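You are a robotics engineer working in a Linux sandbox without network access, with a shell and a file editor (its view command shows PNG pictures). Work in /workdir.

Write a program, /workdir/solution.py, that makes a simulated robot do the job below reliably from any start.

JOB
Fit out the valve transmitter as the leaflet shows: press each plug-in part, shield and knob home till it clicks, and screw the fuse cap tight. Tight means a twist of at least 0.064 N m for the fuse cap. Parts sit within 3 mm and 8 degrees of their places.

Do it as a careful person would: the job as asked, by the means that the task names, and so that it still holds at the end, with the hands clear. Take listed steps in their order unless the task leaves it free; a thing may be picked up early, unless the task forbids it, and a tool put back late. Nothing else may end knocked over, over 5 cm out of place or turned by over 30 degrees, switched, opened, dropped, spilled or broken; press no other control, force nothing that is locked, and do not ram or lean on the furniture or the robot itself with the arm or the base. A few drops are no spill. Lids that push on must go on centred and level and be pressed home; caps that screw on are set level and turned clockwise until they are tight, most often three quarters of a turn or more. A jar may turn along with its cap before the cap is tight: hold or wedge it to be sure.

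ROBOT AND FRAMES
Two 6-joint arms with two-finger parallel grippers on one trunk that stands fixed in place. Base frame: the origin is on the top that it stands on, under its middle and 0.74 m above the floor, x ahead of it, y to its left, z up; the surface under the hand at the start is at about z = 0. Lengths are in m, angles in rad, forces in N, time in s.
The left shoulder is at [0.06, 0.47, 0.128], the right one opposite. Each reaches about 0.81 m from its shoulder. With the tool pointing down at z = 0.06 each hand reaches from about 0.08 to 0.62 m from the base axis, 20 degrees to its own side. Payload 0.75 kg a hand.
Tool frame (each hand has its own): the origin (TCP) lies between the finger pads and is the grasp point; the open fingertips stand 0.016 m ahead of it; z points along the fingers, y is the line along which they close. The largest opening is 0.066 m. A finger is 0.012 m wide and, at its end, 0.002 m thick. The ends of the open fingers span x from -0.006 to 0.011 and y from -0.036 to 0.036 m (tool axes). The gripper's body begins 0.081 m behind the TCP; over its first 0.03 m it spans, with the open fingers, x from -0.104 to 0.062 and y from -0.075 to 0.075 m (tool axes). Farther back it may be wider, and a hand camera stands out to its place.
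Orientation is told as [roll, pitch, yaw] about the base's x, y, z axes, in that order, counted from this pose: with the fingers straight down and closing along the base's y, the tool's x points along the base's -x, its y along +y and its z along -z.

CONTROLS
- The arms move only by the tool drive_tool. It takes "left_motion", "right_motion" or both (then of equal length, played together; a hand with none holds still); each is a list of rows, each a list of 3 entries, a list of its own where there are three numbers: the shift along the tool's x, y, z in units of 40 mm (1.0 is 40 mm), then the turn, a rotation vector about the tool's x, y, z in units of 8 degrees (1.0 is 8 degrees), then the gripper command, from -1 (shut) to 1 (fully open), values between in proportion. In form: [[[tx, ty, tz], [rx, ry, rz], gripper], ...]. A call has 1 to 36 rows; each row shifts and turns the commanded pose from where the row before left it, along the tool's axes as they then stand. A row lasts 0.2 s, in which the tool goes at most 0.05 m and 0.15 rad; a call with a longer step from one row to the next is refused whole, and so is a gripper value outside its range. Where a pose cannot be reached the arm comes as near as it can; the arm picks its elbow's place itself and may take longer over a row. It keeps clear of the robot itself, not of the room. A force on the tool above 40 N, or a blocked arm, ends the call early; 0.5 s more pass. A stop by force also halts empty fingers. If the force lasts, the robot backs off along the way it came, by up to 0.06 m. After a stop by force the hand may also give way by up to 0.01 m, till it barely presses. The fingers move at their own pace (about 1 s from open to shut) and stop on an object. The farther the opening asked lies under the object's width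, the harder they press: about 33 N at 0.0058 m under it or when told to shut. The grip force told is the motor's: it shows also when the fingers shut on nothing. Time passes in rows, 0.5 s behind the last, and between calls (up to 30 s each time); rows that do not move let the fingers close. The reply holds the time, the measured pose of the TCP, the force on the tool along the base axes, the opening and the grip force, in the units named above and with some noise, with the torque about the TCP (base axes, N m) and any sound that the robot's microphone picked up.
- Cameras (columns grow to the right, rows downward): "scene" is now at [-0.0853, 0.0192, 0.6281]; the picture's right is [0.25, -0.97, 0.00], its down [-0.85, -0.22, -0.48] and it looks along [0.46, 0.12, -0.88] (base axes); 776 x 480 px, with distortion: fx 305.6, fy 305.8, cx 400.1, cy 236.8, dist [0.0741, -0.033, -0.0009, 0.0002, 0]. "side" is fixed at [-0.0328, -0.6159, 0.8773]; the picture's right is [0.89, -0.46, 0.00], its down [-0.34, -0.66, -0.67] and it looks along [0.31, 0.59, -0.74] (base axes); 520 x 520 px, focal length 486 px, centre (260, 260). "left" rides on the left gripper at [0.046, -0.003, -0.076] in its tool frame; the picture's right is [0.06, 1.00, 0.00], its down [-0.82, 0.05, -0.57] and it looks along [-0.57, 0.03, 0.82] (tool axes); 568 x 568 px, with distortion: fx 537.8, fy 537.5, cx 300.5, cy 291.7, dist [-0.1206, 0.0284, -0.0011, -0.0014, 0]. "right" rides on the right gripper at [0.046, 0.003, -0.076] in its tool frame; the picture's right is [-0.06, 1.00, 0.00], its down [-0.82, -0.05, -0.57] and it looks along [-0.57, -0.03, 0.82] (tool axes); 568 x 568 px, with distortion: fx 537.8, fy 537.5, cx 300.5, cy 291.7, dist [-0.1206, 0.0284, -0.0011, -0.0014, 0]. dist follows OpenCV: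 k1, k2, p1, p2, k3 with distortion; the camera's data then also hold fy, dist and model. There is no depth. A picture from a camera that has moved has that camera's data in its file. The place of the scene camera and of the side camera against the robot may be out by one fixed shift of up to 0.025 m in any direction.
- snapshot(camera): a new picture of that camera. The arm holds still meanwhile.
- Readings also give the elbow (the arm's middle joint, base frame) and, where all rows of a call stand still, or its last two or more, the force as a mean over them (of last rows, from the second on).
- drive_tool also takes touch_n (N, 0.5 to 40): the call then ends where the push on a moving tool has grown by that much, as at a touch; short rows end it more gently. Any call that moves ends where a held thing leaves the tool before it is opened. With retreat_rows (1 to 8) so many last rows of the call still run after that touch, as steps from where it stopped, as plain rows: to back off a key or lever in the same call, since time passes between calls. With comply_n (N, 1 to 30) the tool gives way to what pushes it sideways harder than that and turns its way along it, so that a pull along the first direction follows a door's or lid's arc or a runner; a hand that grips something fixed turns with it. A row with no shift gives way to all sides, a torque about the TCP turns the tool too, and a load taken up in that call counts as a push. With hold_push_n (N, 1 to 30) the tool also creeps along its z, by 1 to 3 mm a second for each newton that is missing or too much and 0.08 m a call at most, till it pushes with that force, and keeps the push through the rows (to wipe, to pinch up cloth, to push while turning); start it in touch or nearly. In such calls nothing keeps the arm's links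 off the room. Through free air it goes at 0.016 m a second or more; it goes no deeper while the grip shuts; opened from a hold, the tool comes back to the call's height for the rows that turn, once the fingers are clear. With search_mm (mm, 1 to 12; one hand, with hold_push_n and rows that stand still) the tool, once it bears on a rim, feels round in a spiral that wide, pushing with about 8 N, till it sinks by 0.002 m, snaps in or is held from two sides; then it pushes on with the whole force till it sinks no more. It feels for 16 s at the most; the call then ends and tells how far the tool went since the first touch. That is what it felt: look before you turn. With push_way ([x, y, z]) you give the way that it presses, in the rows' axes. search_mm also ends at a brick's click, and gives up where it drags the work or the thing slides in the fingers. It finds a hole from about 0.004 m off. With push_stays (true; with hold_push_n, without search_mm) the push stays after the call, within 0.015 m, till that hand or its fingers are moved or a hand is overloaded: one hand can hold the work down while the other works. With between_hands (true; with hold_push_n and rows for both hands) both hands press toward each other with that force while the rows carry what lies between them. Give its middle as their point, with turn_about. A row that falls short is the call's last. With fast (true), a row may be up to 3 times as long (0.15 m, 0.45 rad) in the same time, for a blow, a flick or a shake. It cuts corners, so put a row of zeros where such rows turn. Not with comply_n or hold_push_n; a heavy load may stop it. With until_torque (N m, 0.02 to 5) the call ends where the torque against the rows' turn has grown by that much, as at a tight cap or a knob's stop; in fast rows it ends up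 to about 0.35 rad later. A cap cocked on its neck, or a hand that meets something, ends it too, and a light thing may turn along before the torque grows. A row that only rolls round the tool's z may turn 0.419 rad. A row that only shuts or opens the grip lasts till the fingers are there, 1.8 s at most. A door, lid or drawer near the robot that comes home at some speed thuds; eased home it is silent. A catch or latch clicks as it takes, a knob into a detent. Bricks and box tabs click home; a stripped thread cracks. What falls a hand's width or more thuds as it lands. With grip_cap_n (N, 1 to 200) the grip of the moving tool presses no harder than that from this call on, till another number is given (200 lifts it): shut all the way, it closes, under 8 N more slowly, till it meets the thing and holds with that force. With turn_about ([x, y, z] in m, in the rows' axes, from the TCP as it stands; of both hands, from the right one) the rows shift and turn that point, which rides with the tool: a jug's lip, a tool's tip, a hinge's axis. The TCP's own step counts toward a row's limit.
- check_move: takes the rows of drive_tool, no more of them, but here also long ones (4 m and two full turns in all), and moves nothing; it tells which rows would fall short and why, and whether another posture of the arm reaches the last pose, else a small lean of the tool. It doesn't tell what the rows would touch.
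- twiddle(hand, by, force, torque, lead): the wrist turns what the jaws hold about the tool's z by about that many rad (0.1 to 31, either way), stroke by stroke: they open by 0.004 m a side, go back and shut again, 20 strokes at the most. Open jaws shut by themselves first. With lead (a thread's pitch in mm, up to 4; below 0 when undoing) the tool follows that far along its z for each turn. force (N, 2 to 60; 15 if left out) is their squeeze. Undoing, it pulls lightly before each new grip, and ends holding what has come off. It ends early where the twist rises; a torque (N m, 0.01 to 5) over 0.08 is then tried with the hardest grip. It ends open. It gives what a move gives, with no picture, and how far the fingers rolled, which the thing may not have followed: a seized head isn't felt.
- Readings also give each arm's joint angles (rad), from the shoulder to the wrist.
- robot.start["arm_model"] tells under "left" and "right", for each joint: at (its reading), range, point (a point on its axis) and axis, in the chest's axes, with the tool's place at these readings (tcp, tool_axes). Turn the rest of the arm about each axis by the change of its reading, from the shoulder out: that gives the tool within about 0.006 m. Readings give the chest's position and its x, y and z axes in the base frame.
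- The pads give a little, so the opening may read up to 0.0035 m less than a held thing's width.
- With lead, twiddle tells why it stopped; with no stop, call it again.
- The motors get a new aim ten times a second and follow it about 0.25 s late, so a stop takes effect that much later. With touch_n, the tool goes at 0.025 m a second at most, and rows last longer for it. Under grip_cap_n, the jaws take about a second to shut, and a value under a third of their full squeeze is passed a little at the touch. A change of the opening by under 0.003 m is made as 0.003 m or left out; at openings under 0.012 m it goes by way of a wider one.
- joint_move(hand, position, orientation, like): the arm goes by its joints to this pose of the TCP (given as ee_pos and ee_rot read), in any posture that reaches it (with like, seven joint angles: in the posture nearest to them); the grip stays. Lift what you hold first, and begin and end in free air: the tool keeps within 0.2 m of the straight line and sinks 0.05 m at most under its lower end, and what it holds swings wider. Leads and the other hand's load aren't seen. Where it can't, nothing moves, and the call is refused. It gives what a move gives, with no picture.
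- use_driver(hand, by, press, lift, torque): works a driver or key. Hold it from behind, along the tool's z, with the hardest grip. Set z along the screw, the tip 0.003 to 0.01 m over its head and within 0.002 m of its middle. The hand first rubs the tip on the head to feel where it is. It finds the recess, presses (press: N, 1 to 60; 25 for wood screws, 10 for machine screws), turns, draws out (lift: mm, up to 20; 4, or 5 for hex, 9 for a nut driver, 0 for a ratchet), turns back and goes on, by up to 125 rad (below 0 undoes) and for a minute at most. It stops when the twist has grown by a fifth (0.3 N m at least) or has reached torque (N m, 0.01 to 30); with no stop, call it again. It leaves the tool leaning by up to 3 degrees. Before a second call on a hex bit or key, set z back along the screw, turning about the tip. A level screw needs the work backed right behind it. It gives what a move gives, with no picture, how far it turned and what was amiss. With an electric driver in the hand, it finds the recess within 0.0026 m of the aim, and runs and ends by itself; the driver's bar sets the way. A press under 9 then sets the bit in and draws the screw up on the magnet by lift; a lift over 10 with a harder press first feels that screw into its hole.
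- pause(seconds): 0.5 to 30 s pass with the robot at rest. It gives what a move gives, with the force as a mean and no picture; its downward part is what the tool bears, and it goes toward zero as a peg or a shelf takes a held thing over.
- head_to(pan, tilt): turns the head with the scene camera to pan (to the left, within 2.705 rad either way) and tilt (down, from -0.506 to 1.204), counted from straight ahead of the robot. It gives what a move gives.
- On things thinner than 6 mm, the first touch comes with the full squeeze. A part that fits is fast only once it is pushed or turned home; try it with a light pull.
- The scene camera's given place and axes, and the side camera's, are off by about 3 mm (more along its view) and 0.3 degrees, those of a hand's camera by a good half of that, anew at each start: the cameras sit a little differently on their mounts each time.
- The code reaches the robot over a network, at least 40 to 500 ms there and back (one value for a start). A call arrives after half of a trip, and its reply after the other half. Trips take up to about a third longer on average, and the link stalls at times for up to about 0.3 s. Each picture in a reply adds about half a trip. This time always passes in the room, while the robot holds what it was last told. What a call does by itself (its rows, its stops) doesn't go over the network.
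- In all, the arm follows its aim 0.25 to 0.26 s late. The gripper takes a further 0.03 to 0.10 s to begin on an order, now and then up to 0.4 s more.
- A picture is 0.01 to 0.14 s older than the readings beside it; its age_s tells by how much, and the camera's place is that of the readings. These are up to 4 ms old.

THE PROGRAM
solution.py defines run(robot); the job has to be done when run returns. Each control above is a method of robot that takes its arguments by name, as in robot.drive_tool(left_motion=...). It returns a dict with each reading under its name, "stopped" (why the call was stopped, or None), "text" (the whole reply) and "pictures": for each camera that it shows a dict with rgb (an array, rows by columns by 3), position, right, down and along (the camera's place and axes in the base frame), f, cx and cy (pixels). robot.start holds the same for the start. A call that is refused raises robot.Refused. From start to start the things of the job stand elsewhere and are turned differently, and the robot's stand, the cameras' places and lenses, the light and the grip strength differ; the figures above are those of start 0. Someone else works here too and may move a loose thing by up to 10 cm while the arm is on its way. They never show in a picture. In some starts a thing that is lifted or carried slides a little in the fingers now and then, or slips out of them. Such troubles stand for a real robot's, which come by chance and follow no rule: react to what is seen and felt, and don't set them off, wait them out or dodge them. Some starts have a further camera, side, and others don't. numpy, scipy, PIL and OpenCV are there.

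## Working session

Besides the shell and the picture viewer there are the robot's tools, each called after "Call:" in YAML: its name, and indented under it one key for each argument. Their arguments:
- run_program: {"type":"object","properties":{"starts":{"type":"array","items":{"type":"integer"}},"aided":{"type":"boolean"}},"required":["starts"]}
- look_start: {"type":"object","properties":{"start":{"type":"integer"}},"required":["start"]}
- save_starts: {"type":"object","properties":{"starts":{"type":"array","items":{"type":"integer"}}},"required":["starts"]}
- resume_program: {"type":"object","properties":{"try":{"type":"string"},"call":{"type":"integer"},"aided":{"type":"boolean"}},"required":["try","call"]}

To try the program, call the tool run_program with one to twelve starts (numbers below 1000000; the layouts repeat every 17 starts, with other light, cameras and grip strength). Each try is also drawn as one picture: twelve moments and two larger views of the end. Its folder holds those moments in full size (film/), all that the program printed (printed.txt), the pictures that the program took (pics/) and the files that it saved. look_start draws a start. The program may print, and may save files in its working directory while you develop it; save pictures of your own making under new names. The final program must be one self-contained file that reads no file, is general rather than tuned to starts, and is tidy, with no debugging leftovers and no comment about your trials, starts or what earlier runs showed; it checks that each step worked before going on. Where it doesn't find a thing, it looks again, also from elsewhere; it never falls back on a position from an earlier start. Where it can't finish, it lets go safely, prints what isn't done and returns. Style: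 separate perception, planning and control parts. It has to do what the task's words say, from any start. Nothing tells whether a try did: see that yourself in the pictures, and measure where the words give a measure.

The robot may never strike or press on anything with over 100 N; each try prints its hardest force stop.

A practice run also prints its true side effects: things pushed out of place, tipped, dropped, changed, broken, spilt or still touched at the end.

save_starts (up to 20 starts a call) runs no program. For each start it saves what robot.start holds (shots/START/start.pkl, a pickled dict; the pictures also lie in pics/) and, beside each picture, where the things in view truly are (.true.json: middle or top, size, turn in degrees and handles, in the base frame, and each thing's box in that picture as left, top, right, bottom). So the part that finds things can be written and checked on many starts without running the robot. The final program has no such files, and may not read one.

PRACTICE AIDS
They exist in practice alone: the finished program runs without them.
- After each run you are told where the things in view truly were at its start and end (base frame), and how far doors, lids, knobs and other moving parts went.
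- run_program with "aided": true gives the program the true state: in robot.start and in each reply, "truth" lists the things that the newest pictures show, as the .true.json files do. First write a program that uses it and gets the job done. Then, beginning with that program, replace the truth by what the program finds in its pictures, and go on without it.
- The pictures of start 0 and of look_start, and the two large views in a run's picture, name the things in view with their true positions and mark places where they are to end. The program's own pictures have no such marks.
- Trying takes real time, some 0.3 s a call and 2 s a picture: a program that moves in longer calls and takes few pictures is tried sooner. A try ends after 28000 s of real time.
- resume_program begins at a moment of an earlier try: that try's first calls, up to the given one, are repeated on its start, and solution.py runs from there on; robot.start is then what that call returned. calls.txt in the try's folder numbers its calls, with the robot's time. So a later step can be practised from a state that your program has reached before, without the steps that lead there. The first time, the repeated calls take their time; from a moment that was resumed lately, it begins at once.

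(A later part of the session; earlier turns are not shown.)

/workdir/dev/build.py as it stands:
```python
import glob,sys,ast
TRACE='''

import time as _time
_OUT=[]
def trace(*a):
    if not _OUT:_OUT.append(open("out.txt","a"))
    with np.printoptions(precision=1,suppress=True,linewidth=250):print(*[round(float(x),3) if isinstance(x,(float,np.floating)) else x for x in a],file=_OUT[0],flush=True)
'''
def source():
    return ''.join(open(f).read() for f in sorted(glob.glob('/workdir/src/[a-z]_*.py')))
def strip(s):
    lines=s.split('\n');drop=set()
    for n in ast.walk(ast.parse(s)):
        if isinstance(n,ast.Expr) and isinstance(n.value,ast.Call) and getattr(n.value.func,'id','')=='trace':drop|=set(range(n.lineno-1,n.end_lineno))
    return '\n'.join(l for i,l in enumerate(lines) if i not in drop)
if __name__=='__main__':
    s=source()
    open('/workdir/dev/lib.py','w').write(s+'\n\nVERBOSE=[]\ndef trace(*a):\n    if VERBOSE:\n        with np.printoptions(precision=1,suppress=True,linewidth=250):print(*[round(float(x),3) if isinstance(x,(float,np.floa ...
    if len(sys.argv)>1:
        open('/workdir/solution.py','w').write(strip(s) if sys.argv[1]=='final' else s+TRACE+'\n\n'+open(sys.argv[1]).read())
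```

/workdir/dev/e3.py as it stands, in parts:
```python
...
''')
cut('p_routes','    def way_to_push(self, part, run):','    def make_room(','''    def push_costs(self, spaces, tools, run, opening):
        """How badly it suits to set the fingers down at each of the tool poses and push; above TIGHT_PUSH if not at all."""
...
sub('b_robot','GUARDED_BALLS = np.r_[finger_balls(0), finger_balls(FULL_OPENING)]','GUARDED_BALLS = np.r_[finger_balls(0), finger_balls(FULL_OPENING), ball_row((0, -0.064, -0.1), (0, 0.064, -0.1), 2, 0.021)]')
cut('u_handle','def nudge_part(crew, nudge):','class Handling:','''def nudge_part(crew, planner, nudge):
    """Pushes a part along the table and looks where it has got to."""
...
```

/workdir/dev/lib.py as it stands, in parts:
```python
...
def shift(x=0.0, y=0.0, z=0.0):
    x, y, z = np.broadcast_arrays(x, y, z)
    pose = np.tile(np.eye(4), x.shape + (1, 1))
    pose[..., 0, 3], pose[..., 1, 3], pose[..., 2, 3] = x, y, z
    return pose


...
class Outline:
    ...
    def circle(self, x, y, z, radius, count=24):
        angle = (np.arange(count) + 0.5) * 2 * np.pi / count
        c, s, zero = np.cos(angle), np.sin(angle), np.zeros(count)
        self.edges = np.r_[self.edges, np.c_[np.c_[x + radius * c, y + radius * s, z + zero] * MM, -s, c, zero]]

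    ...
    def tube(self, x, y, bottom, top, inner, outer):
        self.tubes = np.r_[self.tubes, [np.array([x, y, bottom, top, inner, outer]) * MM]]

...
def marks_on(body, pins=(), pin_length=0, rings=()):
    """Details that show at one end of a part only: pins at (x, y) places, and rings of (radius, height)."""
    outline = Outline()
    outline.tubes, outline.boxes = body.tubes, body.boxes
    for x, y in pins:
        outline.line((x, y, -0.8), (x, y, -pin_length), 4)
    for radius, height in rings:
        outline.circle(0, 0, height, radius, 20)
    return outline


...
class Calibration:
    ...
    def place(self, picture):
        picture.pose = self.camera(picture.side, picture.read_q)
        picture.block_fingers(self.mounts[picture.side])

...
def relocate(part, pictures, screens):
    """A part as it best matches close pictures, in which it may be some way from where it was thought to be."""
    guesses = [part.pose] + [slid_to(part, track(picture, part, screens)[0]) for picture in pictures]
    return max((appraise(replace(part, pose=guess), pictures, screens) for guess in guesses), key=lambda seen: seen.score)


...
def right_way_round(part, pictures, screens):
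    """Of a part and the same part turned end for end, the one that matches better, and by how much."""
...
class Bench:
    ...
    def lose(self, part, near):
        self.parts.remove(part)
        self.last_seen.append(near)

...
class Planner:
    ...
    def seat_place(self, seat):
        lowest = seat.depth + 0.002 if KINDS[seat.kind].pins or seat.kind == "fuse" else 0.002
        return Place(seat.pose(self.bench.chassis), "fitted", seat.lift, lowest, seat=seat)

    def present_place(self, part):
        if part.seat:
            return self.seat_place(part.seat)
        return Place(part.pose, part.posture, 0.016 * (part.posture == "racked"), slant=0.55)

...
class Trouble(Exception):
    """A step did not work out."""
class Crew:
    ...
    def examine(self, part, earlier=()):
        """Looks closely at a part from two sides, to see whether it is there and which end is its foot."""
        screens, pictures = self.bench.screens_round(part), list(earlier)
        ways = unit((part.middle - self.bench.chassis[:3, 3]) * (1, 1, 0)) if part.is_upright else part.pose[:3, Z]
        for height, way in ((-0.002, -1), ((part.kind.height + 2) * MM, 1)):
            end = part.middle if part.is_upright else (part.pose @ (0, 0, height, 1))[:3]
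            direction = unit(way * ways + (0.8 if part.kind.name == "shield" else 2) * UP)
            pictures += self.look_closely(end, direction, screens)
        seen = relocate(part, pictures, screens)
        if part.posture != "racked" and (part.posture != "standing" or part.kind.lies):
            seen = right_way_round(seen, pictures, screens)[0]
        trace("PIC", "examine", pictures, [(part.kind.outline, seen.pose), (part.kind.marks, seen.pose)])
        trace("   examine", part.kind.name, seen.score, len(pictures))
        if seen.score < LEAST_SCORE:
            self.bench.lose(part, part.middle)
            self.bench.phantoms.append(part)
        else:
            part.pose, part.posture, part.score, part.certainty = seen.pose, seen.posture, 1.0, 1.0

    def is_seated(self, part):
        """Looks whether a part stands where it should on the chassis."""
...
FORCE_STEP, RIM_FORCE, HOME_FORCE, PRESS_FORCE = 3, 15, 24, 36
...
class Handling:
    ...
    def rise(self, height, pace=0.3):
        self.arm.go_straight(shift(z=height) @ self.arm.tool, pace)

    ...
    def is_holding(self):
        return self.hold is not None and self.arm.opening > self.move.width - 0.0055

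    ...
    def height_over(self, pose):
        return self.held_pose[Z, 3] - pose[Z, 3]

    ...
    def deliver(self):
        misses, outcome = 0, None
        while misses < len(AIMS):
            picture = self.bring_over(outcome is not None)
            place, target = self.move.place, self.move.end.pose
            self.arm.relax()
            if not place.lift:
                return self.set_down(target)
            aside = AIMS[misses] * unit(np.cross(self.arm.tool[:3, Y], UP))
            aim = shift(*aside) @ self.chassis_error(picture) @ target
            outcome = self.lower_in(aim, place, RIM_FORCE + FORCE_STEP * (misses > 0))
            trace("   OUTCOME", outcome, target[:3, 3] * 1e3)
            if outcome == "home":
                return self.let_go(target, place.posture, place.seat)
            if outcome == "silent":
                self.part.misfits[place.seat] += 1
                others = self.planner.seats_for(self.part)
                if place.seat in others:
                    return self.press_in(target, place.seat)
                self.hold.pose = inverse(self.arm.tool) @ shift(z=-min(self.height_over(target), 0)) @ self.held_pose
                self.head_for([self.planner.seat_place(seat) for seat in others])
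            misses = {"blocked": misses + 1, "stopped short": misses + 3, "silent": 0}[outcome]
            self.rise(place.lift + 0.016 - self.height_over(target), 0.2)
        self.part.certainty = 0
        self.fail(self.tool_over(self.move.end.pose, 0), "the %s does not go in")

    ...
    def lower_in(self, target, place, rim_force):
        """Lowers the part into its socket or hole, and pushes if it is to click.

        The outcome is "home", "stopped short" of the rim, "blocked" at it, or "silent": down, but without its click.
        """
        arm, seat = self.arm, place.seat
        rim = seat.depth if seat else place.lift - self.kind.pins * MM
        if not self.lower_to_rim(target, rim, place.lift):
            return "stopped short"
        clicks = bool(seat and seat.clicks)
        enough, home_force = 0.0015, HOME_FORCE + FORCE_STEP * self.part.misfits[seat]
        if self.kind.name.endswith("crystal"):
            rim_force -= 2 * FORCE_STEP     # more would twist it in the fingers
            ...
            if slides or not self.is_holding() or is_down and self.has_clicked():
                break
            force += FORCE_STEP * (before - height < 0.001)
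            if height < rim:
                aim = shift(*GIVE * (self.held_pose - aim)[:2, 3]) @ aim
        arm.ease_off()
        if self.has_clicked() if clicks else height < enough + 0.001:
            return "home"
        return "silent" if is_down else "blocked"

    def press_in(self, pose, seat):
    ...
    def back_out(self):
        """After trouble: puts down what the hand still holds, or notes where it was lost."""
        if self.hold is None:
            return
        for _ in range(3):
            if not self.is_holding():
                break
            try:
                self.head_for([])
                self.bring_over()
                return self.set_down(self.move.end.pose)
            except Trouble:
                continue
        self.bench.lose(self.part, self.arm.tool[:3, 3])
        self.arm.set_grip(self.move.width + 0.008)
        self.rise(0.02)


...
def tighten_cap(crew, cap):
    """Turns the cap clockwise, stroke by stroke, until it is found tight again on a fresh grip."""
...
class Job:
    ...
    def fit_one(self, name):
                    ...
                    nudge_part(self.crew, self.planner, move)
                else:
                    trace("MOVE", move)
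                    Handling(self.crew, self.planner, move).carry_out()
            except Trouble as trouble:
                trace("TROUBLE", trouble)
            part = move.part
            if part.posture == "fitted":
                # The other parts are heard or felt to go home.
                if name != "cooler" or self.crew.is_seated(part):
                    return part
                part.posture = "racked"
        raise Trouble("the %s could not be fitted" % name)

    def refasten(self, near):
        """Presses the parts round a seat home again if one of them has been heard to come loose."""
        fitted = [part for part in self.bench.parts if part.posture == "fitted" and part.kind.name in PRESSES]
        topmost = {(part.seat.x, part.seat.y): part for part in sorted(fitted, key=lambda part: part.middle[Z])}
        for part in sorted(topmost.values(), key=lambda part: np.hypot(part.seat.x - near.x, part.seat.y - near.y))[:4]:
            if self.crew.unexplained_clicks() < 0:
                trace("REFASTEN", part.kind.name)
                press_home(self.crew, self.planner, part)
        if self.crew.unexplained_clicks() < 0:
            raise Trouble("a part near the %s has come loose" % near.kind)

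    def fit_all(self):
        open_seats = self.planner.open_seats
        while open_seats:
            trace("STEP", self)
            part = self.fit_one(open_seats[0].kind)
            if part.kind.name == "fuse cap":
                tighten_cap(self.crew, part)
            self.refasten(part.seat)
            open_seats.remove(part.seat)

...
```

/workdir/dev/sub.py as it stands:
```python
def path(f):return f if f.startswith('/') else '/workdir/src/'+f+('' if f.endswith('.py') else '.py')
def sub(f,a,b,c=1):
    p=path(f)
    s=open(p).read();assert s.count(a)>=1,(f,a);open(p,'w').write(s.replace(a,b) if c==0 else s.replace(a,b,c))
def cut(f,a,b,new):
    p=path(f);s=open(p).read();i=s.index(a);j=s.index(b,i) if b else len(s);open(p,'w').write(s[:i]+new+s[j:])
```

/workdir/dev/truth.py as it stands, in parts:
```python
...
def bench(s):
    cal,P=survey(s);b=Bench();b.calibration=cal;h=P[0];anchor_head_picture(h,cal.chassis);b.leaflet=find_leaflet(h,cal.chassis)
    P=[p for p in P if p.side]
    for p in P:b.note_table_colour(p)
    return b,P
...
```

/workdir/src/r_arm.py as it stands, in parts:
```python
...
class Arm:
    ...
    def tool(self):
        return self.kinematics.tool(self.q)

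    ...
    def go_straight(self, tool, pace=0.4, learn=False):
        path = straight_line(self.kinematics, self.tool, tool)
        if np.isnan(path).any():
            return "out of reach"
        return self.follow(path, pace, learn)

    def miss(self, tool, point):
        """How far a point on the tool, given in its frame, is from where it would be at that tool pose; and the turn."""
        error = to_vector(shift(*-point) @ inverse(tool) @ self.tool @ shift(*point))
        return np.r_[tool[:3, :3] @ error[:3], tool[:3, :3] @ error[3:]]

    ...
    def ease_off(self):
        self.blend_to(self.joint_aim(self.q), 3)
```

```bash
cd /workdir/dev && cat > e4.py <<'EOF'
from sub import *
sub('e_parts','''        outline.circle(0, 0, height, radius, 20)
    return outline''','''        outline.circle(0, 0, height, radius, 20)
        outline.tube(0, 0, height, height + 2, 12, 15)      # keeps a ring that is seen edge on from counting
    return outline''')
sub('t_crew','''        seen = relocate(part, pictures, screens)
        if part.posture != "racked" and (part.posture != "standing" or part.kind.lies):
            seen = right_way_round(seen, pictures, screens)[0]
''','''        seen, lead = relocate(part, pictures, screens), 1
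        if part.posture != "racked" and (part.posture != "standing" or part.kind.lies):
            seen, lead = right_way_round(seen, pictures, screens)
''')
sub('t_crew','''seen.pose, seen.posture, 1.0, 1.0''','''seen.pose, seen.posture, 1.0, min(2 * abs(lead), 1)''')
sub('p_routes','''            return self.seat_place(part.seat)
''','''            return replace(self.seat_place(part.seat), pose=part.pose, slant=0.3)
''')
sub('u_handle','''            if outcome == "silent":
''','''            if outcome == "astray":
                self.rise(place.lift + 0.016 - self.height_over(target), 0.2)
                break
            if outcome == "silent":
''')
sub('u_handle','''        The outcome is "home", "stopped short" of the rim, "blocked" at it, or "silent": down, but without its click.
''','''        The outcome is "home"; "stopped short" of the rim; "blocked" at it; "silent": down, but without its click;
        or "astray": the hand has gone past the seat's depth without meeting it.
''')
sub('u_handle','''        return "silent" if is_down else "blocked"
''','''        return "blocked" if not is_down else "silent" if force > RIM_FORCE - FORCE_STEP else "astray"
''')
sub('u_handle','''        self.bench.lose(self.part, self.arm.tool[:3, 3])
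        self.arm.set_grip''','''        for _ in range(6 if self.is_holding() else 0):
            lower = shift(z=-0.007) @ self.arm.tool
            if self.arm.go_straight(lower, 0.11) or self.arm.miss(lower, np.zeros(3))[Z] > 0.005:
                break
        self.arm.ease_off()
        self.bench.lose(self.part, self.arm.tool[:3, 3])
        self.arm.set_grip''')
sub('w_job','''                # The other parts are heard or felt to go home.
                if name != "cooler" or self.crew.is_seated(part):''','''                # The other parts are heard to go home, and the cap is felt to go tight.
                if name not in ("cooler", "fuse") or self.crew.is_seated(part):''')
EOF
python e4.py && cat ../src/r_arm.py ../src/v_cap.py
```

```text
# ======================================================================
# Control: one arm
# ======================================================================

ROW_SHIFT, ROW_TURN = 0.04, 8 * DEG
MAX_ROWS = 36
LEAST_SHIFT = 0.00013       # a row that shifts by less is not carried out
# For each joint: torque to the radian, its lag at rest and through friction, and how far these vary between arms.
STIFFNESS = np.array([170.0, 265.0, 250.0, 68.0, 120.0, 18.0])
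LAGS = np.array([(0, -3.1, 4.9, 0, 0, 0), (2.6, 8.4, 6.2, 1.8, 3.0, 3.2)]) * 1e-3
LAG_SPREAD = np.array([(1, 1.3, 2.2, 1.5, 1.5, 0.7), (0.6, 1.3, 1.2, 0.9, 0.8, 0.5)]) * 1e-3
STICKING_PER_NM = np.array([0, 1.58, 0.36, 2.0, 0, 0]) * 1e-3
SAG_SHARE = 0.73


class Arm:
    """Moves one arm by its joints, making up for their sag and friction."""

    def __init__(self, robot, side):
        self.robot, self.side = robot, side
        self.nominal = self.kinematics = NOMINAL[side]
        self.offsets = np.zeros(6)
        self.lags, self.lag_doubt = LAGS.copy(), np.diag(LAG_SPREAD.ravel() ** 2)
        self.clicks = 0         # latches heard to take, less those heard to let go
        self.note(robot.start)
        self.aim = self.read_pose
        self.grip = 1.0

    def note(self, reply):
        """Takes in the readings of a reply."""
        self.reply = reply
        turn = Rotation.from_euler("xyz", reply[self.side + "_ee_rot"]).as_matrix()
        self.read_pose = make_pose(turn, reply[self.side + "_ee_pos"]) @ FINGERS_DOWN
        self.read_q = self.nominal.joints(self.read_pose)
        self.opening = reply[self.side + "_opening"]
        sounds = re.findall(r"\w+", str(reply.get("heard") or ""))
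        self.clicks += sounds.count("snap") - sounds.count("pop")
        trace("HEARD", sounds)

    @property
    def q(self):
        return self.read_q + self.offsets

    @property
    def tool(self):
        return self.kinematics.tool(self.q)

    def joint_aim(self, q, heading=0.0, exerted=0.0):
        """The aims under which the arm is at q, with the joints going the ways of heading and exerting torques."""
        weight = self.nominal.gravity_torque(q)
        sticking = self.lags[1] + STICKING_PER_NM * np.abs(weight - exerted)
        return q - self.offsets + self.lags[0] + (exerted - SAG_SHARE * weight) / STIFFNESS + heading * sticking

    def learn_lags(self, aim, heading):
        """Refines the lags from where a slow, free move has left the joints."""
        effect = np.c_[np.eye(6), np.diag(heading)]
        wobble = 0.004 * np.linalg.inv(self.kinematics.jacobian(self.q, self.tool[:3, 3]))[:, 3:]
        noise = wobble @ wobble.T + np.diag(0.0018 ** 2 + (2 * LAGS[1] * (heading == 0)) ** 2)
        surprise = aim - self.joint_aim(self.q, heading)
        weight = np.linalg.inv(effect @ self.lag_doubt @ effect.T + noise)
        if surprise @ weight @ surprise < 60:
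            gain = self.lag_doubt @ effect.T @ weight
            self.lags += (gain @ surprise).reshape(2, 6)
            self.lag_doubt += 0.02 * np.diag(LAG_SPREAD.ravel() ** 2) - gain @ effect @ self.lag_doubt

    def relax(self):
        """Makes the present posture the commanded one, which also clears what error the rows have summed up."""
        q = self.joint_aim(self.q)
        aim = self.nominal.tool(q)
        angles = Rotation.from_matrix((aim @ FINGERS_DOWN)[:3, :3]).as_euler("xyz")
        try:
            self.note(self.robot.joint_move(hand=self.side, position=aim[:3, 3].tolist(), orientation=angles.tolist(),
                                            like=np.insert(q * JOINT_SIGN[self.side], 2, 0).tolist()))
            self.aim = aim
        except self.robot.Refused as refusal:
            trace("   relax refused", refusal)
            self.aim = self.read_pose

    def send(self, aims):
        """Plays joint aims, a row each unless the step is too long. Returns why the robot stopped early, or None."""
        poses, rows = [self.aim], []
        for pose in self.nominal.tool(np.array(aims)):
            start, whole = poses[-1], to_vector(inverse(poses[-1]) @ pose)
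            count = int(max(np.linalg.norm(whole[:3]) / 0.048, np.linalg.norm(whole[3:]) / 0.146)) + 1
            if np.linalg.norm(whole[:3]) < LEAST_SHIFT:
                pose[:3, 3] = start[:3, 3]
            poses += [blend(start, pose, (k + 1) / count) for k in range(count)]
        for before, after in zip(poses, poses[1:]):
            step = to_vector(inverse(before) @ after)
            rows.append([(step[:3] / ROW_SHIFT).tolist(), (step[3:] / ROW_TURN).tolist(), self.grip])
        for first in range(0, len(rows), MAX_ROWS):
            try:
                self.note(self.robot.drive_tool(**{self.side + "_motion": rows[first:first + MAX_ROWS]}))
                reason = self.reply["stopped"] or ("out of reach" if "out of reach" in self.reply["text"] else None)
            except self.robot.Refused as refusal:
                reason = str(refusal)
            if reason:
                trace("   STOPPED", reason)
                self.relax()
                return reason
            self.aim = poses[min(first + MAX_ROWS, len(rows))]
        return None

    def paced(self, path, pace):
        """The postures of a path at which the rows end, easing in and out."""
        poses = self.nominal.tool(path)
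        steps = inverse(poses[:-1]) @ poses[1:]
        turns = Rotation.from_matrix(steps[:, :3, :3]).magnitude()
        effort = np.max([np.linalg.norm(steps[:, :3, 3], axis=1) / ROW_SHIFT, turns / ROW_TURN * 1.1,
                         np.abs(np.diff(path, axis=0)).max(1) / 0.17], axis=0)
        done = np.r_[0, np.cumsum(effort + 1e-9)] / pace
        rows = int(np.ceil(done[-1])) + 2
        ease = np.minimum(np.minimum(np.arange(rows) + 1, rows - np.arange(rows)) / 2, 1)
        marks = np.cumsum(ease) / ease.sum() * done[-1]
        return np.array([np.interp(marks, done, column) for column in path.T]).T

    def follow(self, path, pace=0.85, learn=False):
        """Goes along closely spaced postures and comes to rest at the last."""
        postures = self.paced(np.array(path), pace)
        moves = np.diff(np.r_[[self.q], postures], axis=0)
        heading, aims = np.zeros(6), []
        for q, move in zip(postures, moves):
            heading = np.where(np.abs(move) > 1e-4, np.sign(move), heading)
            aims.append(self.joint_aim(q, heading))
        stopped = self.send(aims + [aims[-1], self.joint_aim(postures[-1])])
        if learn and not stopped:
            self.learn_lags(aims[-1], heading)
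        return stopped

    def go_straight(self, tool, pace=0.4, learn=False):
        path = straight_line(self.kinematics, self.tool, tool)
        if np.isnan(path).any():
            return "out of reach"
        return self.follow(path, pace, learn)

    def miss(self, tool, point):
        """How far a point on the tool, given in its frame, is from where it would be at that tool pose; and the turn."""
        error = to_vector(shift(*-point) @ inverse(tool) @ self.tool @ shift(*point))
        return np.r_[tool[:3, :3] @ error[:3], tool[:3, :3] @ error[3:]]

    def settle(self, tool, point=np.zeros(3), tolerance=0.001, tries=5):
        """Nudges the joints until a point on the tool is in place; says whether it got there."""
        goal = self.kinematics.joints(tool)
        for attempt in range(tries + 1):
            miss = self.miss(tool, point)
            trace("   settle", miss * 1e3, (self.q - goal) * 1e3)
            if np.linalg.norm(miss * (1, 1, 0.3, 0.03, 0.03, 0.015)) < tolerance * (1 + 0.1 * attempt):
                return True
            if attempt == tries or np.isnan(goal).any():
                return False
            error = goal - self.q
            heading = np.where(np.abs(error) > np.maximum(0.0011, 0.25 * LAGS[1]), np.sign(error), 0)
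            rest, aim = self.joint_aim(goal), self.joint_aim(goal, heading)
            if not self.send([aim, aim, aim, rest]):
                self.learn_lags(aim, heading)
        return False

    def set_grip(self, opening, **options):
        """Opens or closes the fingers; an opening of 0 grips."""
        self.grip = float(np.clip(2 * opening / FULL_OPENING - 1, -1, 1))
        self.note(self.robot.drive_tool(**{self.side + "_motion": [[[0.0] * 3, [0.0] * 3, self.grip]]}, **options))

    def open_to(self, opening):
        if abs(self.opening - opening) > 0.0015 or self.grip == -1:
            self.set_grip(opening)

    def blend_to(self, aim, rows):
        start = self.nominal.joints(self.aim)
        rows = max(rows, int(np.abs(aim - start).sum() / 0.12) + 1)
        return self.send(list(np.linspace(start, aim, rows + 1)[1:]) + [aim])

    def push(self, tool, point, force, rolling=False):
        """Bears down with a force at a point of the base frame, going towards a tool pose."""
        q = self.kinematics.joints(tool)
        if np.isnan(q).any():
            return "out of reach"
        jacobian = self.kinematics.jacobian(q, point)
        heading = np.clip(np.linalg.solve(jacobian, np.r_[-UP, 0, 0, -rolling]) / 0.3, -1, 1)
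        return self.blend_to(self.joint_aim(q, heading, -force * jacobian[Z]), 2)

    def ease_off(self):
        self.blend_to(self.joint_aim(self.q), 3)


# ======================================================================
# Control: screwing the fuse cap tight
# ======================================================================

CAP_GRIP = 20
CAP_HOLD = 0.031
CAP_STEP = 0.15
CAP_PUSH = 2
CAP_STROKES = 6
# The twist as it is read, with the wrist's own friction in it, at which the cap is well past tight.
TIGHT_TWIST = 0.17


def cap_stroke(space, cap, opening):
    """The posture with the hand straight above the cap, and the range through which the wrist can roll there."""
    q = space.kinematics.joints(cap.pose @ shift(z=CAP_HOLD) @ FINGERS_DOWN)
    rolls = np.arange(-2.85, 2.86, 0.05)
    postures = np.c_[np.tile(q[:5], (len(rolls), 1)), rolls]
    free = np.r_[False, space.clearance(postures, opening) > 0, False]
    starts, ends = np.flatnonzero(free[1:] & ~free[:-1]), np.flatnonzero(free[:-1] & ~free[1:])
    if not len(starts):
        return q, 0.0, 0.0
    longest = (ends - starts).argmax()
    return q, rolls[starts[longest]], rolls[ends[longest] - 1]


def turn_cap(arm, q, last_roll, axis):
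    """Rolls the wrist on from a posture, bearing down lightly; gives the angle turned and whether the cap is tight."""
    first_roll, twists = q[5], [0.0]
    while q[5] + CAP_STEP < last_roll:
        tool = arm.kinematics.tool(q) @ spin(Z, CAP_STEP)
        tool[Z, 3] = arm.tool[Z, 3] - 0.0003
        q = arm.kinematics.joints(tool)
        if arm.push(tool, axis, CAP_PUSH, rolling=True):
            break
        twists.append(arm.reply[arm.side + "_torque"][Z])
        if twists[-1] > TIGHT_TWIST and twists[-1] + twists[-2] > 1.6 * TIGHT_TWIST:
            trace("   twists", np.array(twists) * 100)
            return q[5] - first_roll, True
    trace("   twists", np.array(twists) * 100)
    return q[5] - first_roll, False


def tighten_cap(crew, cap):
    """Turns the cap clockwise, stroke by stroke, until it is found tight again on a fresh grip."""
    opening = HOLDS["fuse cap"][2][0] * MM + 0.007
    strokes = {side: cap_stroke(crew.space(side, [cap], 0.0, PARKED[OTHER_SIDE[side]]), cap, opening) for side in SIDES}
    side = max(SIDES, key=lambda s: strokes[s][2] - strokes[s][1])
    arm, (q, first_roll, last_roll) = crew.arms[side], strokes[side]
    trace("cap stroke", side, first_roll, last_roll)
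    if last_roll - first_roll < 1:
        raise Trouble("there is no room to turn the fuse cap")
    start = arm.kinematics.tool(np.r_[q[:5], first_roll])
    crew.park(OTHER_SIDE[side])
    arm.open_to(opening)
    was_tight = False
    for _ in range(int(CAP_STROKES * 5.7 / (last_roll - first_roll))):
        crew.travel(side, arm.kinematics.joints(shift(z=0.03) @ start))
        arm.relax()
        arm.go_straight(start, 0.2, True)
        arm.settle(start, np.array([0, 0, 0.008]), 0.0007)
        arm.set_grip(0, grip_cap_n=CAP_GRIP)
        if abs(arm.opening - opening + 0.0085) > 0.003:
            arm.set_grip(opening, grip_cap_n=FULL_GRIP)
            arm.go_straight(shift(z=0.03) @ arm.tool, 0.3)
            break
        turned, tight = turn_cap(arm, arm.kinematics.joints(start), last_roll, cap.pose[:3, 3])
        arm.ease_off()
        arm.set_grip(opening, grip_cap_n=FULL_GRIP)
        arm.go_straight(shift(z=0.03) @ arm.tool, 0.3)
        if tight and was_tight and turned < 1:
            return
        was_tight = tight
    raise Trouble("the fuse cap does not get tight")
```

```bash
cd /workdir/dev && cat > e5.py <<'EOF'
from sub import *
sub('v_cap','''until it is found tight again on a fresh grip."""''','''until it is found tight again on a fresh grip; says whether it was."""''')
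sub('v_cap','''            return
        was_tight = tight
    raise Trouble("the fuse cap does not get tight")''','''            return True
        was_tight = tight
    return False''')
sub('w_job','''                # The other parts are heard to go home, and the cap is felt to go tight.
                if name not in ("cooler", "fuse") or self.crew.is_seated(part):''','''                if self.secure(part):''')
sub('w_job','''    def refasten(self, near):''','''    def secure(self, part):
        """Sees to it that a part which has no latch to be heard is in place for good; says whether it is."""
        if part.kind.name == "fuse cap":
            return tighten_cap(self.crew, part)
        return part.seat.clicks or self.crew.is_seated(part)

    def refasten(self, near):''')
sub('w_job','''            if part.kind.name == "fuse cap":
                tighten_cap(self.crew, part)
            self.refasten''','''            self.refasten''')
EOF
python e5.py && cd .. && python dev/build.py dev/job.py; cat dev/dg.sh
```

```text
#!/bin/bash
for d in "$@"; do echo "== $d"; grep -E "STEP|TROUBLE|NO MOVE|DRAG|REFASTEN|ADAPT|^search|OUTCOME (blocked|silent|stopped)|examine|pop|thud|END" $d/out.txt | cut -c1-${W:-110} | awk '/^STEP/{printf "%s ", $2"@"$(NF-2); next}{print}'; done
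```

Call:
run_program:
  starts: [34,35,36,41,29,30,32,33,56,65]
  aided: true

```text
start 34: the program ran to its end; ended at 2546 s after 1041 calls; force stops 0; side effects: none; picture: runs/039_start34/film.png
truly, at the start (base frame, m): anode cooler middle [0.233, 0.463, 0.009], turned -68.0 degrees; anode cooler middle [0.364, 0.475, 0.009], turned 40.0 degrees; cartridge fuse middle [0.209, -0.063, 0.019], turned -1.0 degrees; output valve middle [0.466, 0.317, 0.021], turned 21.0 degrees; output valve middle [0.225, 0.368, 0.018], turned -106.0 degrees; tank coil middle [0.481, 0.246, 0.015], turned 177.0 degrees; antenna relay middle [0.312, 0.423, 0.014], turned 89.0 degrees; small valve middle [0.565, -0.373, 0.01], turned 108.0 degrees; valve shield middle [0.484, -0.22, 0.016], turned 55.0 degrees; small valve middle [0.488, -0.096, 0.01], turned 81.0 degrees; valve shield middle [0.129, -0.13, 0.016], turned 157.0 degrees; small valve middle [0.129, -0.25, 0.01], turned 45.0 degrees; valve shield middle [0.395, -0.261, 0.016], turned -80.0 degrees; red crystal middle [0.336, -0.416, 0.005], turned -82.0 degrees; yellow crystal middle [0.194, -0.167, 0.005], turned -97.0 degrees; blue crystal middle [0.432, -0.157, 0.005], turned 110.0 degrees
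truly, at the end (base frame, m): anode cooler middle [0.404, 0.058, 0.153], turned 36.0 degrees; anode cooler middle [0.404, -0.008, 0.153], turned 83.0 degrees; output valve middle [0.404, 0.058, 0.102], turned 68.0 degrees; output valve middle [0.404, -0.008, 0.102], turned 71.0 degrees; tank coil middle [0.404, -0.074, 0.084], turned 97.0 degrees; antenna relay middle [0.336, 0.112, 0.072], turned 180.0 degrees; small valve middle [0.342, 0.058, 0.077], turned -136.0 degrees; valve shield middle [0.342, 0.058, 0.08], turned -148.0 degrees; valve shield middle [0.342, 0.0, 0.08], turned -95.0 degrees; small valve middle [0.342, 0.0, 0.077], turned -139.0 degrees; valve shield middle [0.342, -0.058, 0.08], turned -93.0 degrees; red crystal middle [0.286, 0.158, 0.064], turned 90.0 degrees; yellow crystal middle [0.286, 0.108, 0.064], turned -90.0 degrees; blue crystal middle [0.286, 0.058, 0.064], turned -90.0 degrees; fuse cap middle [0.336, 0.164, 0.081], turned 139.0 degrees; tuning knob middle [0.284, -0.01, 0.065], turned -50.0 degrees

start 35: the simulator could not run this start; take another

start 36: the simulator could not run this start; take another

start 41: the program ran to its end; ended at 2370 s after 1011 calls; force stops 0; side effects: none; picture: runs/039_start41/film.png
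truly, at the start (base frame, m): anode cooler middle [0.193, 0.178, 0.009], turned -111.0 degrees; anode cooler middle [0.593, 0.359, 0.009], turned -121.0 degrees; cartridge fuse middle [0.262, -0.468, 0.019], turned 165.0 degrees; output valve middle [0.488, 0.125, 0.018], turned -31.0 degrees; output valve middle [0.179, 0.001, 0.018], turned 17.0 degrees; tank coil middle [0.131, 0.261, 0.015], turned -173.0 degrees; antenna relay middle [0.516, 0.402, 0.014], turned 135.0 degrees; small valve middle [0.494, -0.251, 0.01], turned -154.0 degrees; valve shield middle [0.425, -0.234, 0.016], turned -110.0 degrees; small valve middle [0.53, -0.342, 0.01], turned 113.0 degrees; valve shield middle [0.147, -0.296, 0.016], turned 89.0 degrees; small valve middle [0.344, -0.432, 0.01], turned 2.0 degrees; valve shield middle [0.491, -0.108, 0.016], turned 57.0 degrees; red crystal middle [0.384, -0.357, 0.005], turned -50.0 degrees; yellow crystal middle [0.143, -0.193, 0.005], turned -105.0 degrees; blue crystal middle [0.464, -0.451, 0.005], turned 93.0 degrees
truly, at the end (base frame, m): anode cooler middle [0.404, -0.058, 0.153], turned -49.0 degrees; anode cooler middle [0.404, 0.008, 0.153], turned -138.0 degrees; cartridge fuse middle [0.336, 0.114, 0.069], turned -15.0 degrees; output valve middle [0.404, 0.008, 0.102], turned 75.0 degrees; output valve middle [0.404, -0.058, 0.102], turned -124.0 degrees; tank coil middle [0.404, -0.124, 0.084], turned 102.0 degrees; antenna relay middle [0.336, 0.062, 0.072], turned -180.0 degrees; small valve middle [0.342, -0.108, 0.077], turned -83.0 degrees; valve shield middle [0.342, 0.008, 0.08], turned -165.0 degrees; small valve middle [0.342, -0.05, 0.077], turned -139.0 degrees; valve shield middle [0.342, -0.05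, 0.08], turned -119.0 degrees; small valve middle [0.342, 0.008, 0.077], turned -138.0 degrees; valve shield middle [0.342, -0.108, 0.08], turned -106.0 degrees; red crystal middle [0.286, 0.108, 0.064], turned 90.0 degrees; yellow crystal middle [0.286, 0.058, 0.064], turned -90.0 degrees; blue crystal middle [0.286, 0.008, 0.064], turned -89.0 degrees

start 29: the simulator could not run this start; take another

start 30: the program ran to its end; ended at 2904 s after 1183 calls; force stops 0; side effects: none; picture: runs/039_start30/film.png
truly, at the start (base frame, m): anode cooler middle [0.268, 0.464, 0.009], turned -165.0 degrees; anode cooler middle [0.537, 0.412, 0.009], turned 129.0 degrees; cartridge fuse middle [0.193, -0.442, 0.019], turned -81.0 degrees; output valve middle [0.53, 0.279, 0.018], turned -167.0 degrees; output valve middle [0.217, 0.079, 0.018], turned -30.0 degrees; tank coil middle [0.333, 0.363, 0.015], turned -9.0 degrees; antenna relay middle [0.467, 0.283, 0.014], turned -64.0 degrees; small valve middle [0.185, -0.375, 0.01], turned 141.0 degrees; valve shield middle [0.574, -0.299, 0.016], turned 110.0 degrees; small valve middle [0.243, -0.348, 0.01], turned -27.0 degrees; valve shield middle [0.479, -0.258, 0.016], turned -177.0 degrees; small valve middle [0.424, -0.449, 0.01], turned -38.0 degrees; valve shield middle [0.197, -0.213, 0.016], turned 118.0 degrees; red crystal middle [0.506, -0.311, 0.005], turned -33.0 degrees; yellow crystal middle [0.256, -0.415, 0.005], turned -121.0 degrees; blue crystal middle [0.147, -0.029, 0.005], turned 6.0 degrees
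truly, at the end (base frame, m): anode cooler middle [0.404, -0.059, 0.153], turned -74.0 degrees; anode cooler middle [0.404, 0.008, 0.153], turned 130.0 degrees; cartridge fuse middle [0.336, 0.114, 0.069], turned 145.0 degrees; output valve middle [0.404, -0.058, 0.102], turned 109.0 degrees; output valve middle [0.404, 0.008, 0.102], turned 131.0 degrees; tank coil middle [0.404, -0.124, 0.084], turned 6.0 degrees; antenna relay middle [0.336, 0.062, 0.072], turned 180.0 degrees; small valve middle [0.342, -0.05, 0.077], turned -138.0 degrees; valve shield middle [0.342, 0.008, 0.08], turned -180.0 degrees; small valve middle [0.342, -0.108, 0.077], turned -79.0 degrees; valve shield middle [0.342, -0.05, 0.08], turned -120.0 degrees; small valve middle [0.342, 0.008, 0.077], turned -124.0 degrees; valve shield middle [0.342, -0.108, 0.08], turned 150.0 degrees; red crystal middle [0.286, 0.108, 0.064], turned -90.0 degrees; yellow crystal middle [0.286, 0.058, 0.064], turned -90.0 degrees; blue crystal middle [0.286, 0.008, 0.064], turned 90.0 degrees

start 32: the simulator could not run this start; take another

start 33: the simulator could not run this start; take another

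start 56: the program ran to its end; ended at 2869 s after 1148 calls; force stops 0; side effects: none; picture: runs/039_start56/film.png
truly, at the start (base frame, m): anode cooler middle [0.131, 0.15, 0.009], turned -34.0 degrees; anode cooler middle [0.02, 0.346, 0.009], turned -140.0 degrees; cartridge fuse middle [0.432, -0.273, 0.019], turned -145.0 degrees; output valve middle [0.14, 0.211, 0.019], turned 82.0 degrees; output valve middle [0.235, 0.477, 0.018], turned -127.0 degrees; tank coil middle [0.564, 0.348, 0.015], turned 7.0 degrees; antenna relay middle [0.435, 0.085, 0.014], turned -169.0 degrees; small valve middle [0.41, -0.321, 0.01], turned 101.0 degrees; valve shield middle [0.381, -0.21, 0.016], turned -71.0 degrees; small valve middle [0.327, -0.353, 0.01], turned -175.0 degrees; valve shield middle [0.27, -0.343, 0.016], turned -101.0 degrees; small valve middle [0.279, -0.442, 0.01], turned -85.0 degrees; valve shield middle [0.392, -0.414, 0.016], turned -6.0 degrees; red crystal middle [0.136, -0.349, 0.005], turned -173.0 degrees; yellow crystal middle [0.151, -0.214, 0.005], turned -137.0 degrees; blue crystal middle [0.343, -0.272, 0.005], turned -104.0 degrees
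truly, at the end (base frame, m): anode cooler middle [0.354, -0.009, 0.153], turned 26.0 degrees; anode cooler middle [0.354, 0.058, 0.153], turned -93.0 degrees; cartridge fuse middle [0.286, 0.164, 0.069], turned -161.0 degrees; output valve middle [0.354, -0.008, 0.102], turned 76.0 degrees; output valve middle [0.354, 0.058, 0.102], turned 55.0 degrees; tank coil middle [0.354, -0.074, 0.084], turned 83.0 degrees; antenna relay middle [0.286, 0.112, 0.072], turned 180.0 degrees; small valve middle [0.292, 0.0, 0.077], turned -92.0 degrees; valve shield middle [0.292, 0.058, 0.08], turned -151.0 degrees; small valve middle [0.292, -0.058, 0.077], turned -79.0 degrees; valve shield middle [0.292, 0.0, 0.08], turned -96.0 degrees; small valve middle [0.292, 0.058, 0.077], turned -109.0 degrees; valve shield middle [0.292, -0.058, 0.08], turned -136.0 degrees; red crystal middle [0.236, 0.158, 0.064], turned -90.0 degrees; yellow crystal middle [0.236, 0.108, 0.064], turned -90.0 degrees; blue crystal middle [0.236, 0.058, 0.064], turned -90.0 degrees

start 65: the simulator could not run this start; take another
```

```bash
cd /workdir; ls -d runs/039*; for d in runs/039*; do echo $d $(ls $d | wc -l) $(wc -l < $d/calls.txt) $(tail -1 $d/out.txt | cut -c1-100); done; df -h /workdir /tmp | tail -2; free -m; du -sh runs
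```

```text
runs/039_start29
runs/039_start30
runs/039_start32
runs/039_start33
runs/039_start34
runs/039_start35
runs/039_start36
runs/039_start41
runs/039_start56
runs/039_start65
runs/039_start29 4 travel left 2 None [ 0.2 18. -26.3 -1.5 9.6 -1.2]
runs/039_start30 176 1183 END #1183 2904.1 cpu 477
runs/039_start32 4 travel left 2 None [ 1.3 -1.8 3.5 0. -0.9 4.9]
runs/039_start33 4 travel left 2 None [ 1.1 21.1 -15.3 2.4 6.2 0.3]
runs/039_start34 153 1041 END #1041 2546.1 cpu 412
runs/039_start35 4 travel left 2 None [ 2.2 0. -7. 1.4 -0.8 7.4]
runs/039_start36 4 travel left 2 None [-1. -2.9 1.1 3.7 0.6 0.5]
runs/039_start41 142 1011 END #1011 2369.7 cpu 364
runs/039_start56 170 1148 END #1148 2868.9 cpu 594
runs/039_start65 4 travel left 2 None [-0.6 -5.5 -2.1 -2.4 10.2 4.2]
/dev/vda        252G  8.5G   73G  11% /
/dev/vda        252G  8.5G   73G  11% /
               total        used        free      shared  buff/cache   available
Mem:            3984         375        3517          13         327        3609
Swap:              0           0           0
4.2G	runsbash: runs/039_start29/calls.txt: No such file or directory
bash: runs/039_start32/calls.txt: No such file or directory
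bash: runs/039_start33/calls.txt: No such file or directory
bash: runs/039_start35/calls.txt: No such file or directory
bash: runs/039_start36/calls.txt: No such file or directory
bash: runs/039_start65/calls.txt: No such file or directory
```

```bash
cd /workdir && W=100 dev/dg.sh runs/039_start34 runs/039_start41 runs/039_start30 runs/039_start56 | sed 's/  */ /g'; grep -h "seated" runs/039*/out.txt | cut -c1-70
```

```text
== runs/039_start34
search None 51 {} [('output valve', 'lying', 1.01), ('output valve', 'lying', 0.95), ('coil', 'lying
0@#115 1@#164 2@#194 3@#223 4@#247 OUTCOME blocked [401.9 57.1 144.5]
5@#279 6@#311 7@#364 8@#396 examine shield 1.205 2
 examine shield 1.179 2
 examine shield 1.273 2
 OUTCOME silent [339.9 56.9 50. ]
9@#467 ADAPT [ 1.4 0.1 3.1 4.8 -5.9 8.2]
10@#504 11@#566 12@#595 examine fuse 0.838 3
13@#631 14@#773 15@#824 16@#899 examine blue crystal 0.984 2
 examine blue crystal 0.894 2
17@#981 18@#1009 END #1041 2546.1 cpu 412
== runs/039_start41
search None 51 {} [('output valve', 'lying', 0.97), ('output valve', 'lying', 0.89), ('coil', 'lying
0@#114 TROUBLE the coil has slipped out of the fingers
search [0.2 0.3 0.1] 5 {} [('output valve', 'lying', 0.97), ('output valve', 'lying', 0.89), ('shiel
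TROUBLE the coil has slipped out of the fingers
search [0.2 0.3 0.1] 5 {} [('output valve', 'lying', 0.97), ('output valve', 'lying', 0.89), ('shiel
1@#196 2@#228 3@#284 HEARD pop
4@#311 HEARD pop
5@#338 6@#371 7@#404 8@#435 examine shield 1.183 2
 examine shield 1.197 2
 examine shield 1.247 2
9@#482 10@#516 OUTCOME silent [ 338.8 -107. 50. ]
11@#566 12@#594 13@#623 14@#769 15@#821 examine yellow crystal 0.943 2
16@#900 examine blue crystal 1.0 2
17@#952 ADAPT [-0.1 -0.2 3.2 -0.9 8.3 0.5]
18@#981 END #1011 2369.7 cpu 364
== runs/039_start30
search None 50 {} [('output valve', 'lying', 0.94), ('output valve', 'lying', 0.85), ('coil', 'lying
0@#111 TROUBLE the fingers do not get down to the coil
 ADAPT [ 0.4 0.1 7.2 -7.6 59.7 -2.5]
 ADAPT [-3.5 -0. 8. -0. -0. 0. ]
 ADAPT [ -5.1 -0. -6.6 0. -26.2 0. ]
TROUBLE the coil does not go in
 examine coil 0.472 2
 examine coil 0.515 2
 examine coil 1.121 3
1@#218 2@#248 3@#278 HEARD pop
4@#303 HEARD pop
5@#327 examine small valve 0.918 1
6@#358 7@#413 8@#464 examine shield 1.269 2
 examine shield 1.298 2
 examine shield 1.297 2
 OUTCOME silent [339.3 9.8 50. ]
 OUTCOME silent [ 339.5 -106.2 50. ]
9@#567 OUTCOME silent [339.3 9.8 50. ]
10@#650 11@#706 examine relay 0.03 2
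search [0.5 0.3 0. ] 4 {} [('fuse cap', 'standing', 1.04), ('knob', 'standing', 1.23), ('knob', 'sta
DRAG relay left [29.6 12.2 0. ] [[ 0.8 99.2 12.4 39.3]
 examine relay 0.785 2
 examine relay 0.784 2
12@#763 13@#799 14@#940 examine red crystal 0.986 2
15@#999 16@#1073 17@#1123 18@#1153 END #1183 2904.1 cpu 477
== runs/039_start56
 examine shield 1.069 2
search None 47 {} [('output valve', 'lying', 1.06), ('output valve', 'lying', 0.94), ('coil', 'lying
0@#112 1@#140 2@#169 3@#224 ADAPT [ -1.3 -0. -3.7 1.8 -45. 0.3]
 HEARD pop
4@#249 DRAG cooler left [-22.6 -22.6 0. ] [[ -0. 74.5 -66.7 1.8]
 examine cooler 0.693 2
DRAG cooler left [-12.2 -29.6 0. ] [[ 48.2 -44.9 -75.2 -0.1]
TROUBLE the left arm does not get through
DRAG cooler left [-22.6 -22.6 0. ] [[ 9.1 -63.3 -76.9 0.2]
 examine cooler 0.731 2
 ADAPT [-1.7 0.2 3.1 -0.2 7. 1.1]
 OUTCOME blocked [352.2 57.5 144.5]
 OUTCOME blocked [352.2 57.5 144.5]
 OUTCOME blocked [352.2 57.5 144.5]
 OUTCOME blocked [352.2 57.5 144.5]
 OUTCOME blocked [352.2 57.5 144.5]
5@#358 6@#388 7@#420 8@#452 examine shield 1.229 2
 examine shield 1.214 2
 OUTCOME silent [290.2 57.4 50. ]
9@#519 OUTCOME silent [290.2 57.4 50. ]
 ADAPT [ 2.6 -0. -1.5 0.4 21.8 -0.4]
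10@#579 11@#615 examine relay 0.937 2
12@#672 13@#702 14@#843 examine red crystal 0.776 2
 examine red crystal 0.464 3
15@#928 examine yellow crystal 0.775 2
16@#1005 examine blue crystal 0.817 2
 ADAPT [ 0.6 -0.2 -3. 1.5 2.6 0.8]
 OUTCOME blocked [234.2 57.4 54. ]
17@#1093 18@#1120 END #1148 2868.9 cpu 594
   seated cooler 0.704 [ -0.4  -0.1   0.9 -41.8  10.1  -0. ]
   seated cooler 1.016 [-0.1  0.1  0.8 29.1 -9.   0. ]
   seated fuse 0.816 [-0.2  0.3  1.1 -7.  -8.  -0. ]
   seated cooler 0.819 [ -0.3  -0.2   0.5 -23.6   2.1  -0. ]
   seated cooler 0.949 [ -0.3  -0.3   0.5 -11.4  -3.2  -0. ]
   seated fuse 0.941 [ 0.4  0.   0.6 -2.9  7.9  0. ]
   seated cooler 0.655 [  0.1  -0.2   0.4  26.8 -20.5   0. ]
   seated cooler 0.923 [ 0.  -0.   0.3 16.9 -5.6 -0. ]
   seated fuse 0.78 [ 0.4  0.1  0.4 -0.1  3.6 -0. ]
   seated cooler 1.068 [ 0.3  0.1  0.6 16.8  4.8  0. ]
   seated cooler 1.0 [-0.5  0.1  0.6 12.9  4.8  0. ]
   seated fuse 0.934 [ 0.3 -0.1  0.5  3.8  5.6 -0. ]
```

```bash
cd /workdir && for s in 29 32 33 35 36 65; do d=runs/039_start$s; echo "== $s"; ls -la --time-style=full-iso $d | awk 'NR>3{print $5,$7,$9}' | tr '\n' ';'; echo; ls $d/pics 2>/dev/null | wc -l; wc -l $d/out.txt; done; ls -la --time-style=full-iso runs/039_start{34,41,30,56}/{solution.py,out.txt,state0.pkl} 2>/dev/null| awk '{print $7,$9}'; head -5 runs/039_start35/out.txt; dmesg 2>/dev/null | tail -5
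```

```text
== 29
4096 10:32:13.829638053 .link;3284 10:32:12.841638098 out.txt;4096 10:32:13.816286118 pics;0 10:27:38.440103489 printed.txt;167305 10:27:38.033683965 solution.py;
116
58 runs/039_start29/out.txt
== 32
4096 10:32:06.073638402 .link;3192 10:32:05.005638449 out.txt;4096 10:32:06.062222444 pics;0 10:27:38.644776192 printed.txt;167305 10:27:38.203864697 solution.py;
112
56 runs/039_start32/out.txt
== 33
12288 10:32:36.157637050 .link;3742 10:32:35.397637085 out.txt;4096 10:32:36.126647984 pics;0 10:28:12.288109989 printed.txt;167305 10:28:11.800831990 solution.py;
114
61 runs/039_start33/out.txt
== 35
4096 10:32:36.945637015 .link;3208 10:32:36.177637050 out.txt;4096 10:32:36.916359093 pics;0 10:27:55.705649645 printed.txt;167305 10:27:55.257649665 solution.py;
114
57 runs/039_start35/out.txt
== 36
12288 10:32:38.789636932 .link;3330 10:32:37.933636971 out.txt;4096 10:32:38.761636934 pics;0 10:27:56.705649600 printed.txt;167305 10:27:56.293268349 solution.py;
118
59 runs/039_start36/out.txt
== 65
4096 10:32:06.265638393 .link;3059 10:32:05.109638445 out.txt;4096 10:32:06.256521207 pics;0 10:27:54.467411767 printed.txt;167305 10:27:54.050012956 solution.py;
108
54 runs/039_start65/out.txt
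11:20:44.621507333 runs/039_start30/out.txt
10:27:36.895602526 runs/039_start30/solution.py
10:32:17.823218138 runs/039_start30/state0.pkl
11:15:35.833521200 runs/039_start34/out.txt
10:28:12.008466767 runs/039_start34/solution.py
10:43:26.140829100 runs/039_start34/state0.pkl
11:13:13.017527614 runs/039_start41/out.txt
10:27:54.240026439 runs/039_start41/solution.py
10:43:26.067543712 runs/039_start41/state0.pkl
11:23:04.057501071 runs/039_start56/out.txt
10:27:38.401519996 runs/039_start56/solution.py
10:42:58.082385838 runs/039_start56/state0.pkl
travel left 2 None [-7.8 -2.7  1.6  5.4  1.7 -4.9]
travel right 2 None [ 5.   3.6 -1.6 -1.7 -1.5  6.6]
travel left 2 None [ 3.3  3.5 -3.2  0.2 -3.1  2.9]
travel left 2 None [ 3.2  7.8  0.9 -5.7 -1.4  9.3]
travel left 4 None [ 1.7  0.8  3.7 -2.1  4.7  6.5]
```

```bash
cd /workdir/dev && export OMP_NUM_THREADS=1 OPENBLAS_NUM_THREADS=1; cat t15.py | head -40; cat truth.py | head -50; cat ../src/h_calibration.py | sed -n 1,129p | grep -n "def \|tones"
```

```text
from truth import *
import time,sys
np.set_printoptions(precision=2,suppress=True,linewidth=200)
for name in sys.argv[1:]:
    (b,P),s=any_bench(name);t=time.time();pts=b.open_table(0.02)
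    tv=TopView(P,pts.min(0)[:2]-.02,pts.max(0)[:2]+.02,b.screens(),b.is_open);T=truth(s)
    for ap in (False,True):b.parts+=find_parts(tv,P,b,ap)
    D=pickle.load(open(f'/workdir/tmp/d{s}.pkl','rb'))[0];out=[]
    for c in b.parts:
        o=min([d for d in D if d.kind.name==c.kind.name],key=lambda d:np.linalg.norm(d.middle-c.middle),default=None)
        e=1e3*np.linalg.norm((o.middle-c.middle)[:2]) if o else 999;flip=o is not None and o.pose[:3,2]@c.pose[:3,2]<0.5
        if e>9 or flip and c.kind.name!='shield' or c.score<SURE_SCORE:out.append('%s %s s%.2f c%.2f%s%s'%(c.kind.name,c.posture[:2],c.score,c.certainty,' FAR%d %s'%(e,(c.middle*1e3).round()) if e>9 else '',' FLIP'*bool(flip)))
    print(name,len(b.parts),dict(b.lacking()),'%.0fs'%(time.time()-t),'unsure',sum(c.certainty<.2 for c in b.parts),out,flush=True)
    pickle.dump([(p.kind.name,p.pose,p.posture,p.score,p.certainty) for p in b.parts],open('/workdir/tmp/f%s.pkl'%name,'wb'))
from data import *
import json
RUNS={0:(13,0),1:(12,1),2:(13,2),**{s:(14,s) for s in(3,5,6,7,8)},**{s:(17,s) for s in(4,9,10,11,12,13,14,15,16)}}
def survey(s):return pickle.load(open('/workdir/tmp/c%d_%d.pkl'%RUNS[s],'rb'))
NAMES={'anode cooler':'cooler','cartridge fuse':'fuse','tank coil':'coil','antenna relay':'relay','valve shield':'shield'}
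def truth(s):
    out=[]
    for f in sorted(glob.glob(f'/workdir/shots/{s%17}/pics/*.true.json')):
        d=json.load(open(f));d=d if isinstance(d,list) else d.get('things',d)
        for t in d:
            if 'centre' not in t:continue
            n=NAMES.get(t['name'],t['name']);c=np.array(t['centre'])
            if not any(n==o[0] and np.linalg.norm(c-o[1])<0.004 for o in out):out.append((n,c,t))
    return out
def bench(s):
    cal,P=survey(s);b=Bench();b.calibration=cal;h=P[0];anchor_head_picture(h,cal.chassis);b.leaflet=find_leaflet(h,cal.chassis)
    P=[p for p in P if p.side]
    for p in P:b.note_table_colour(p)
    return b,P
def run_bench(run):
    import pics
    cal,d=pics.state(run);b=Bench();b.calibration=cal;b.leaflet=d['leaflet'];P=[]
    last=pickle.load(open('/workdir/runs/%s/state0.pkl'%run,'rb'))['call']
    for n,f in pics.files(run).items():
        s=f.split('_')[-1][:-4]
        if n>last or s not in SIDES:continue
        j=json.load(open(f[:-3]+'json'));j['rgb']=cv2.imread(f)[...,::-1].copy()
        p=Picture(j,s,NOMINAL[s].joints(camera_pose(j)@inverse(cal.given_mounts[s])),0.066);cal.place(p);b.note_table_colour(p);P.append(p)
    return b,P
def any_bench(name):
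    return (bench(int(name)),int(name)) if name.isdigit() else (run_bench(name),int(name.split('start')[1])%17)
14:def adjoint(pose):
23:    def __init__(self, mounts, chassis):
29:    def adopt(self, numbers):
37:    def camera(self, side, read_q):
40:    def place(self, picture):
44:    def misfits(self, numbers):
56:    def sight(self, picture, fit):
66:    def solve(self):
70:    def learn(self, pictures):
93:def find_chassis(picture):
104:def anchor_head_picture(picture, chassis):
113:def find_leaflet(picture, chassis):
```

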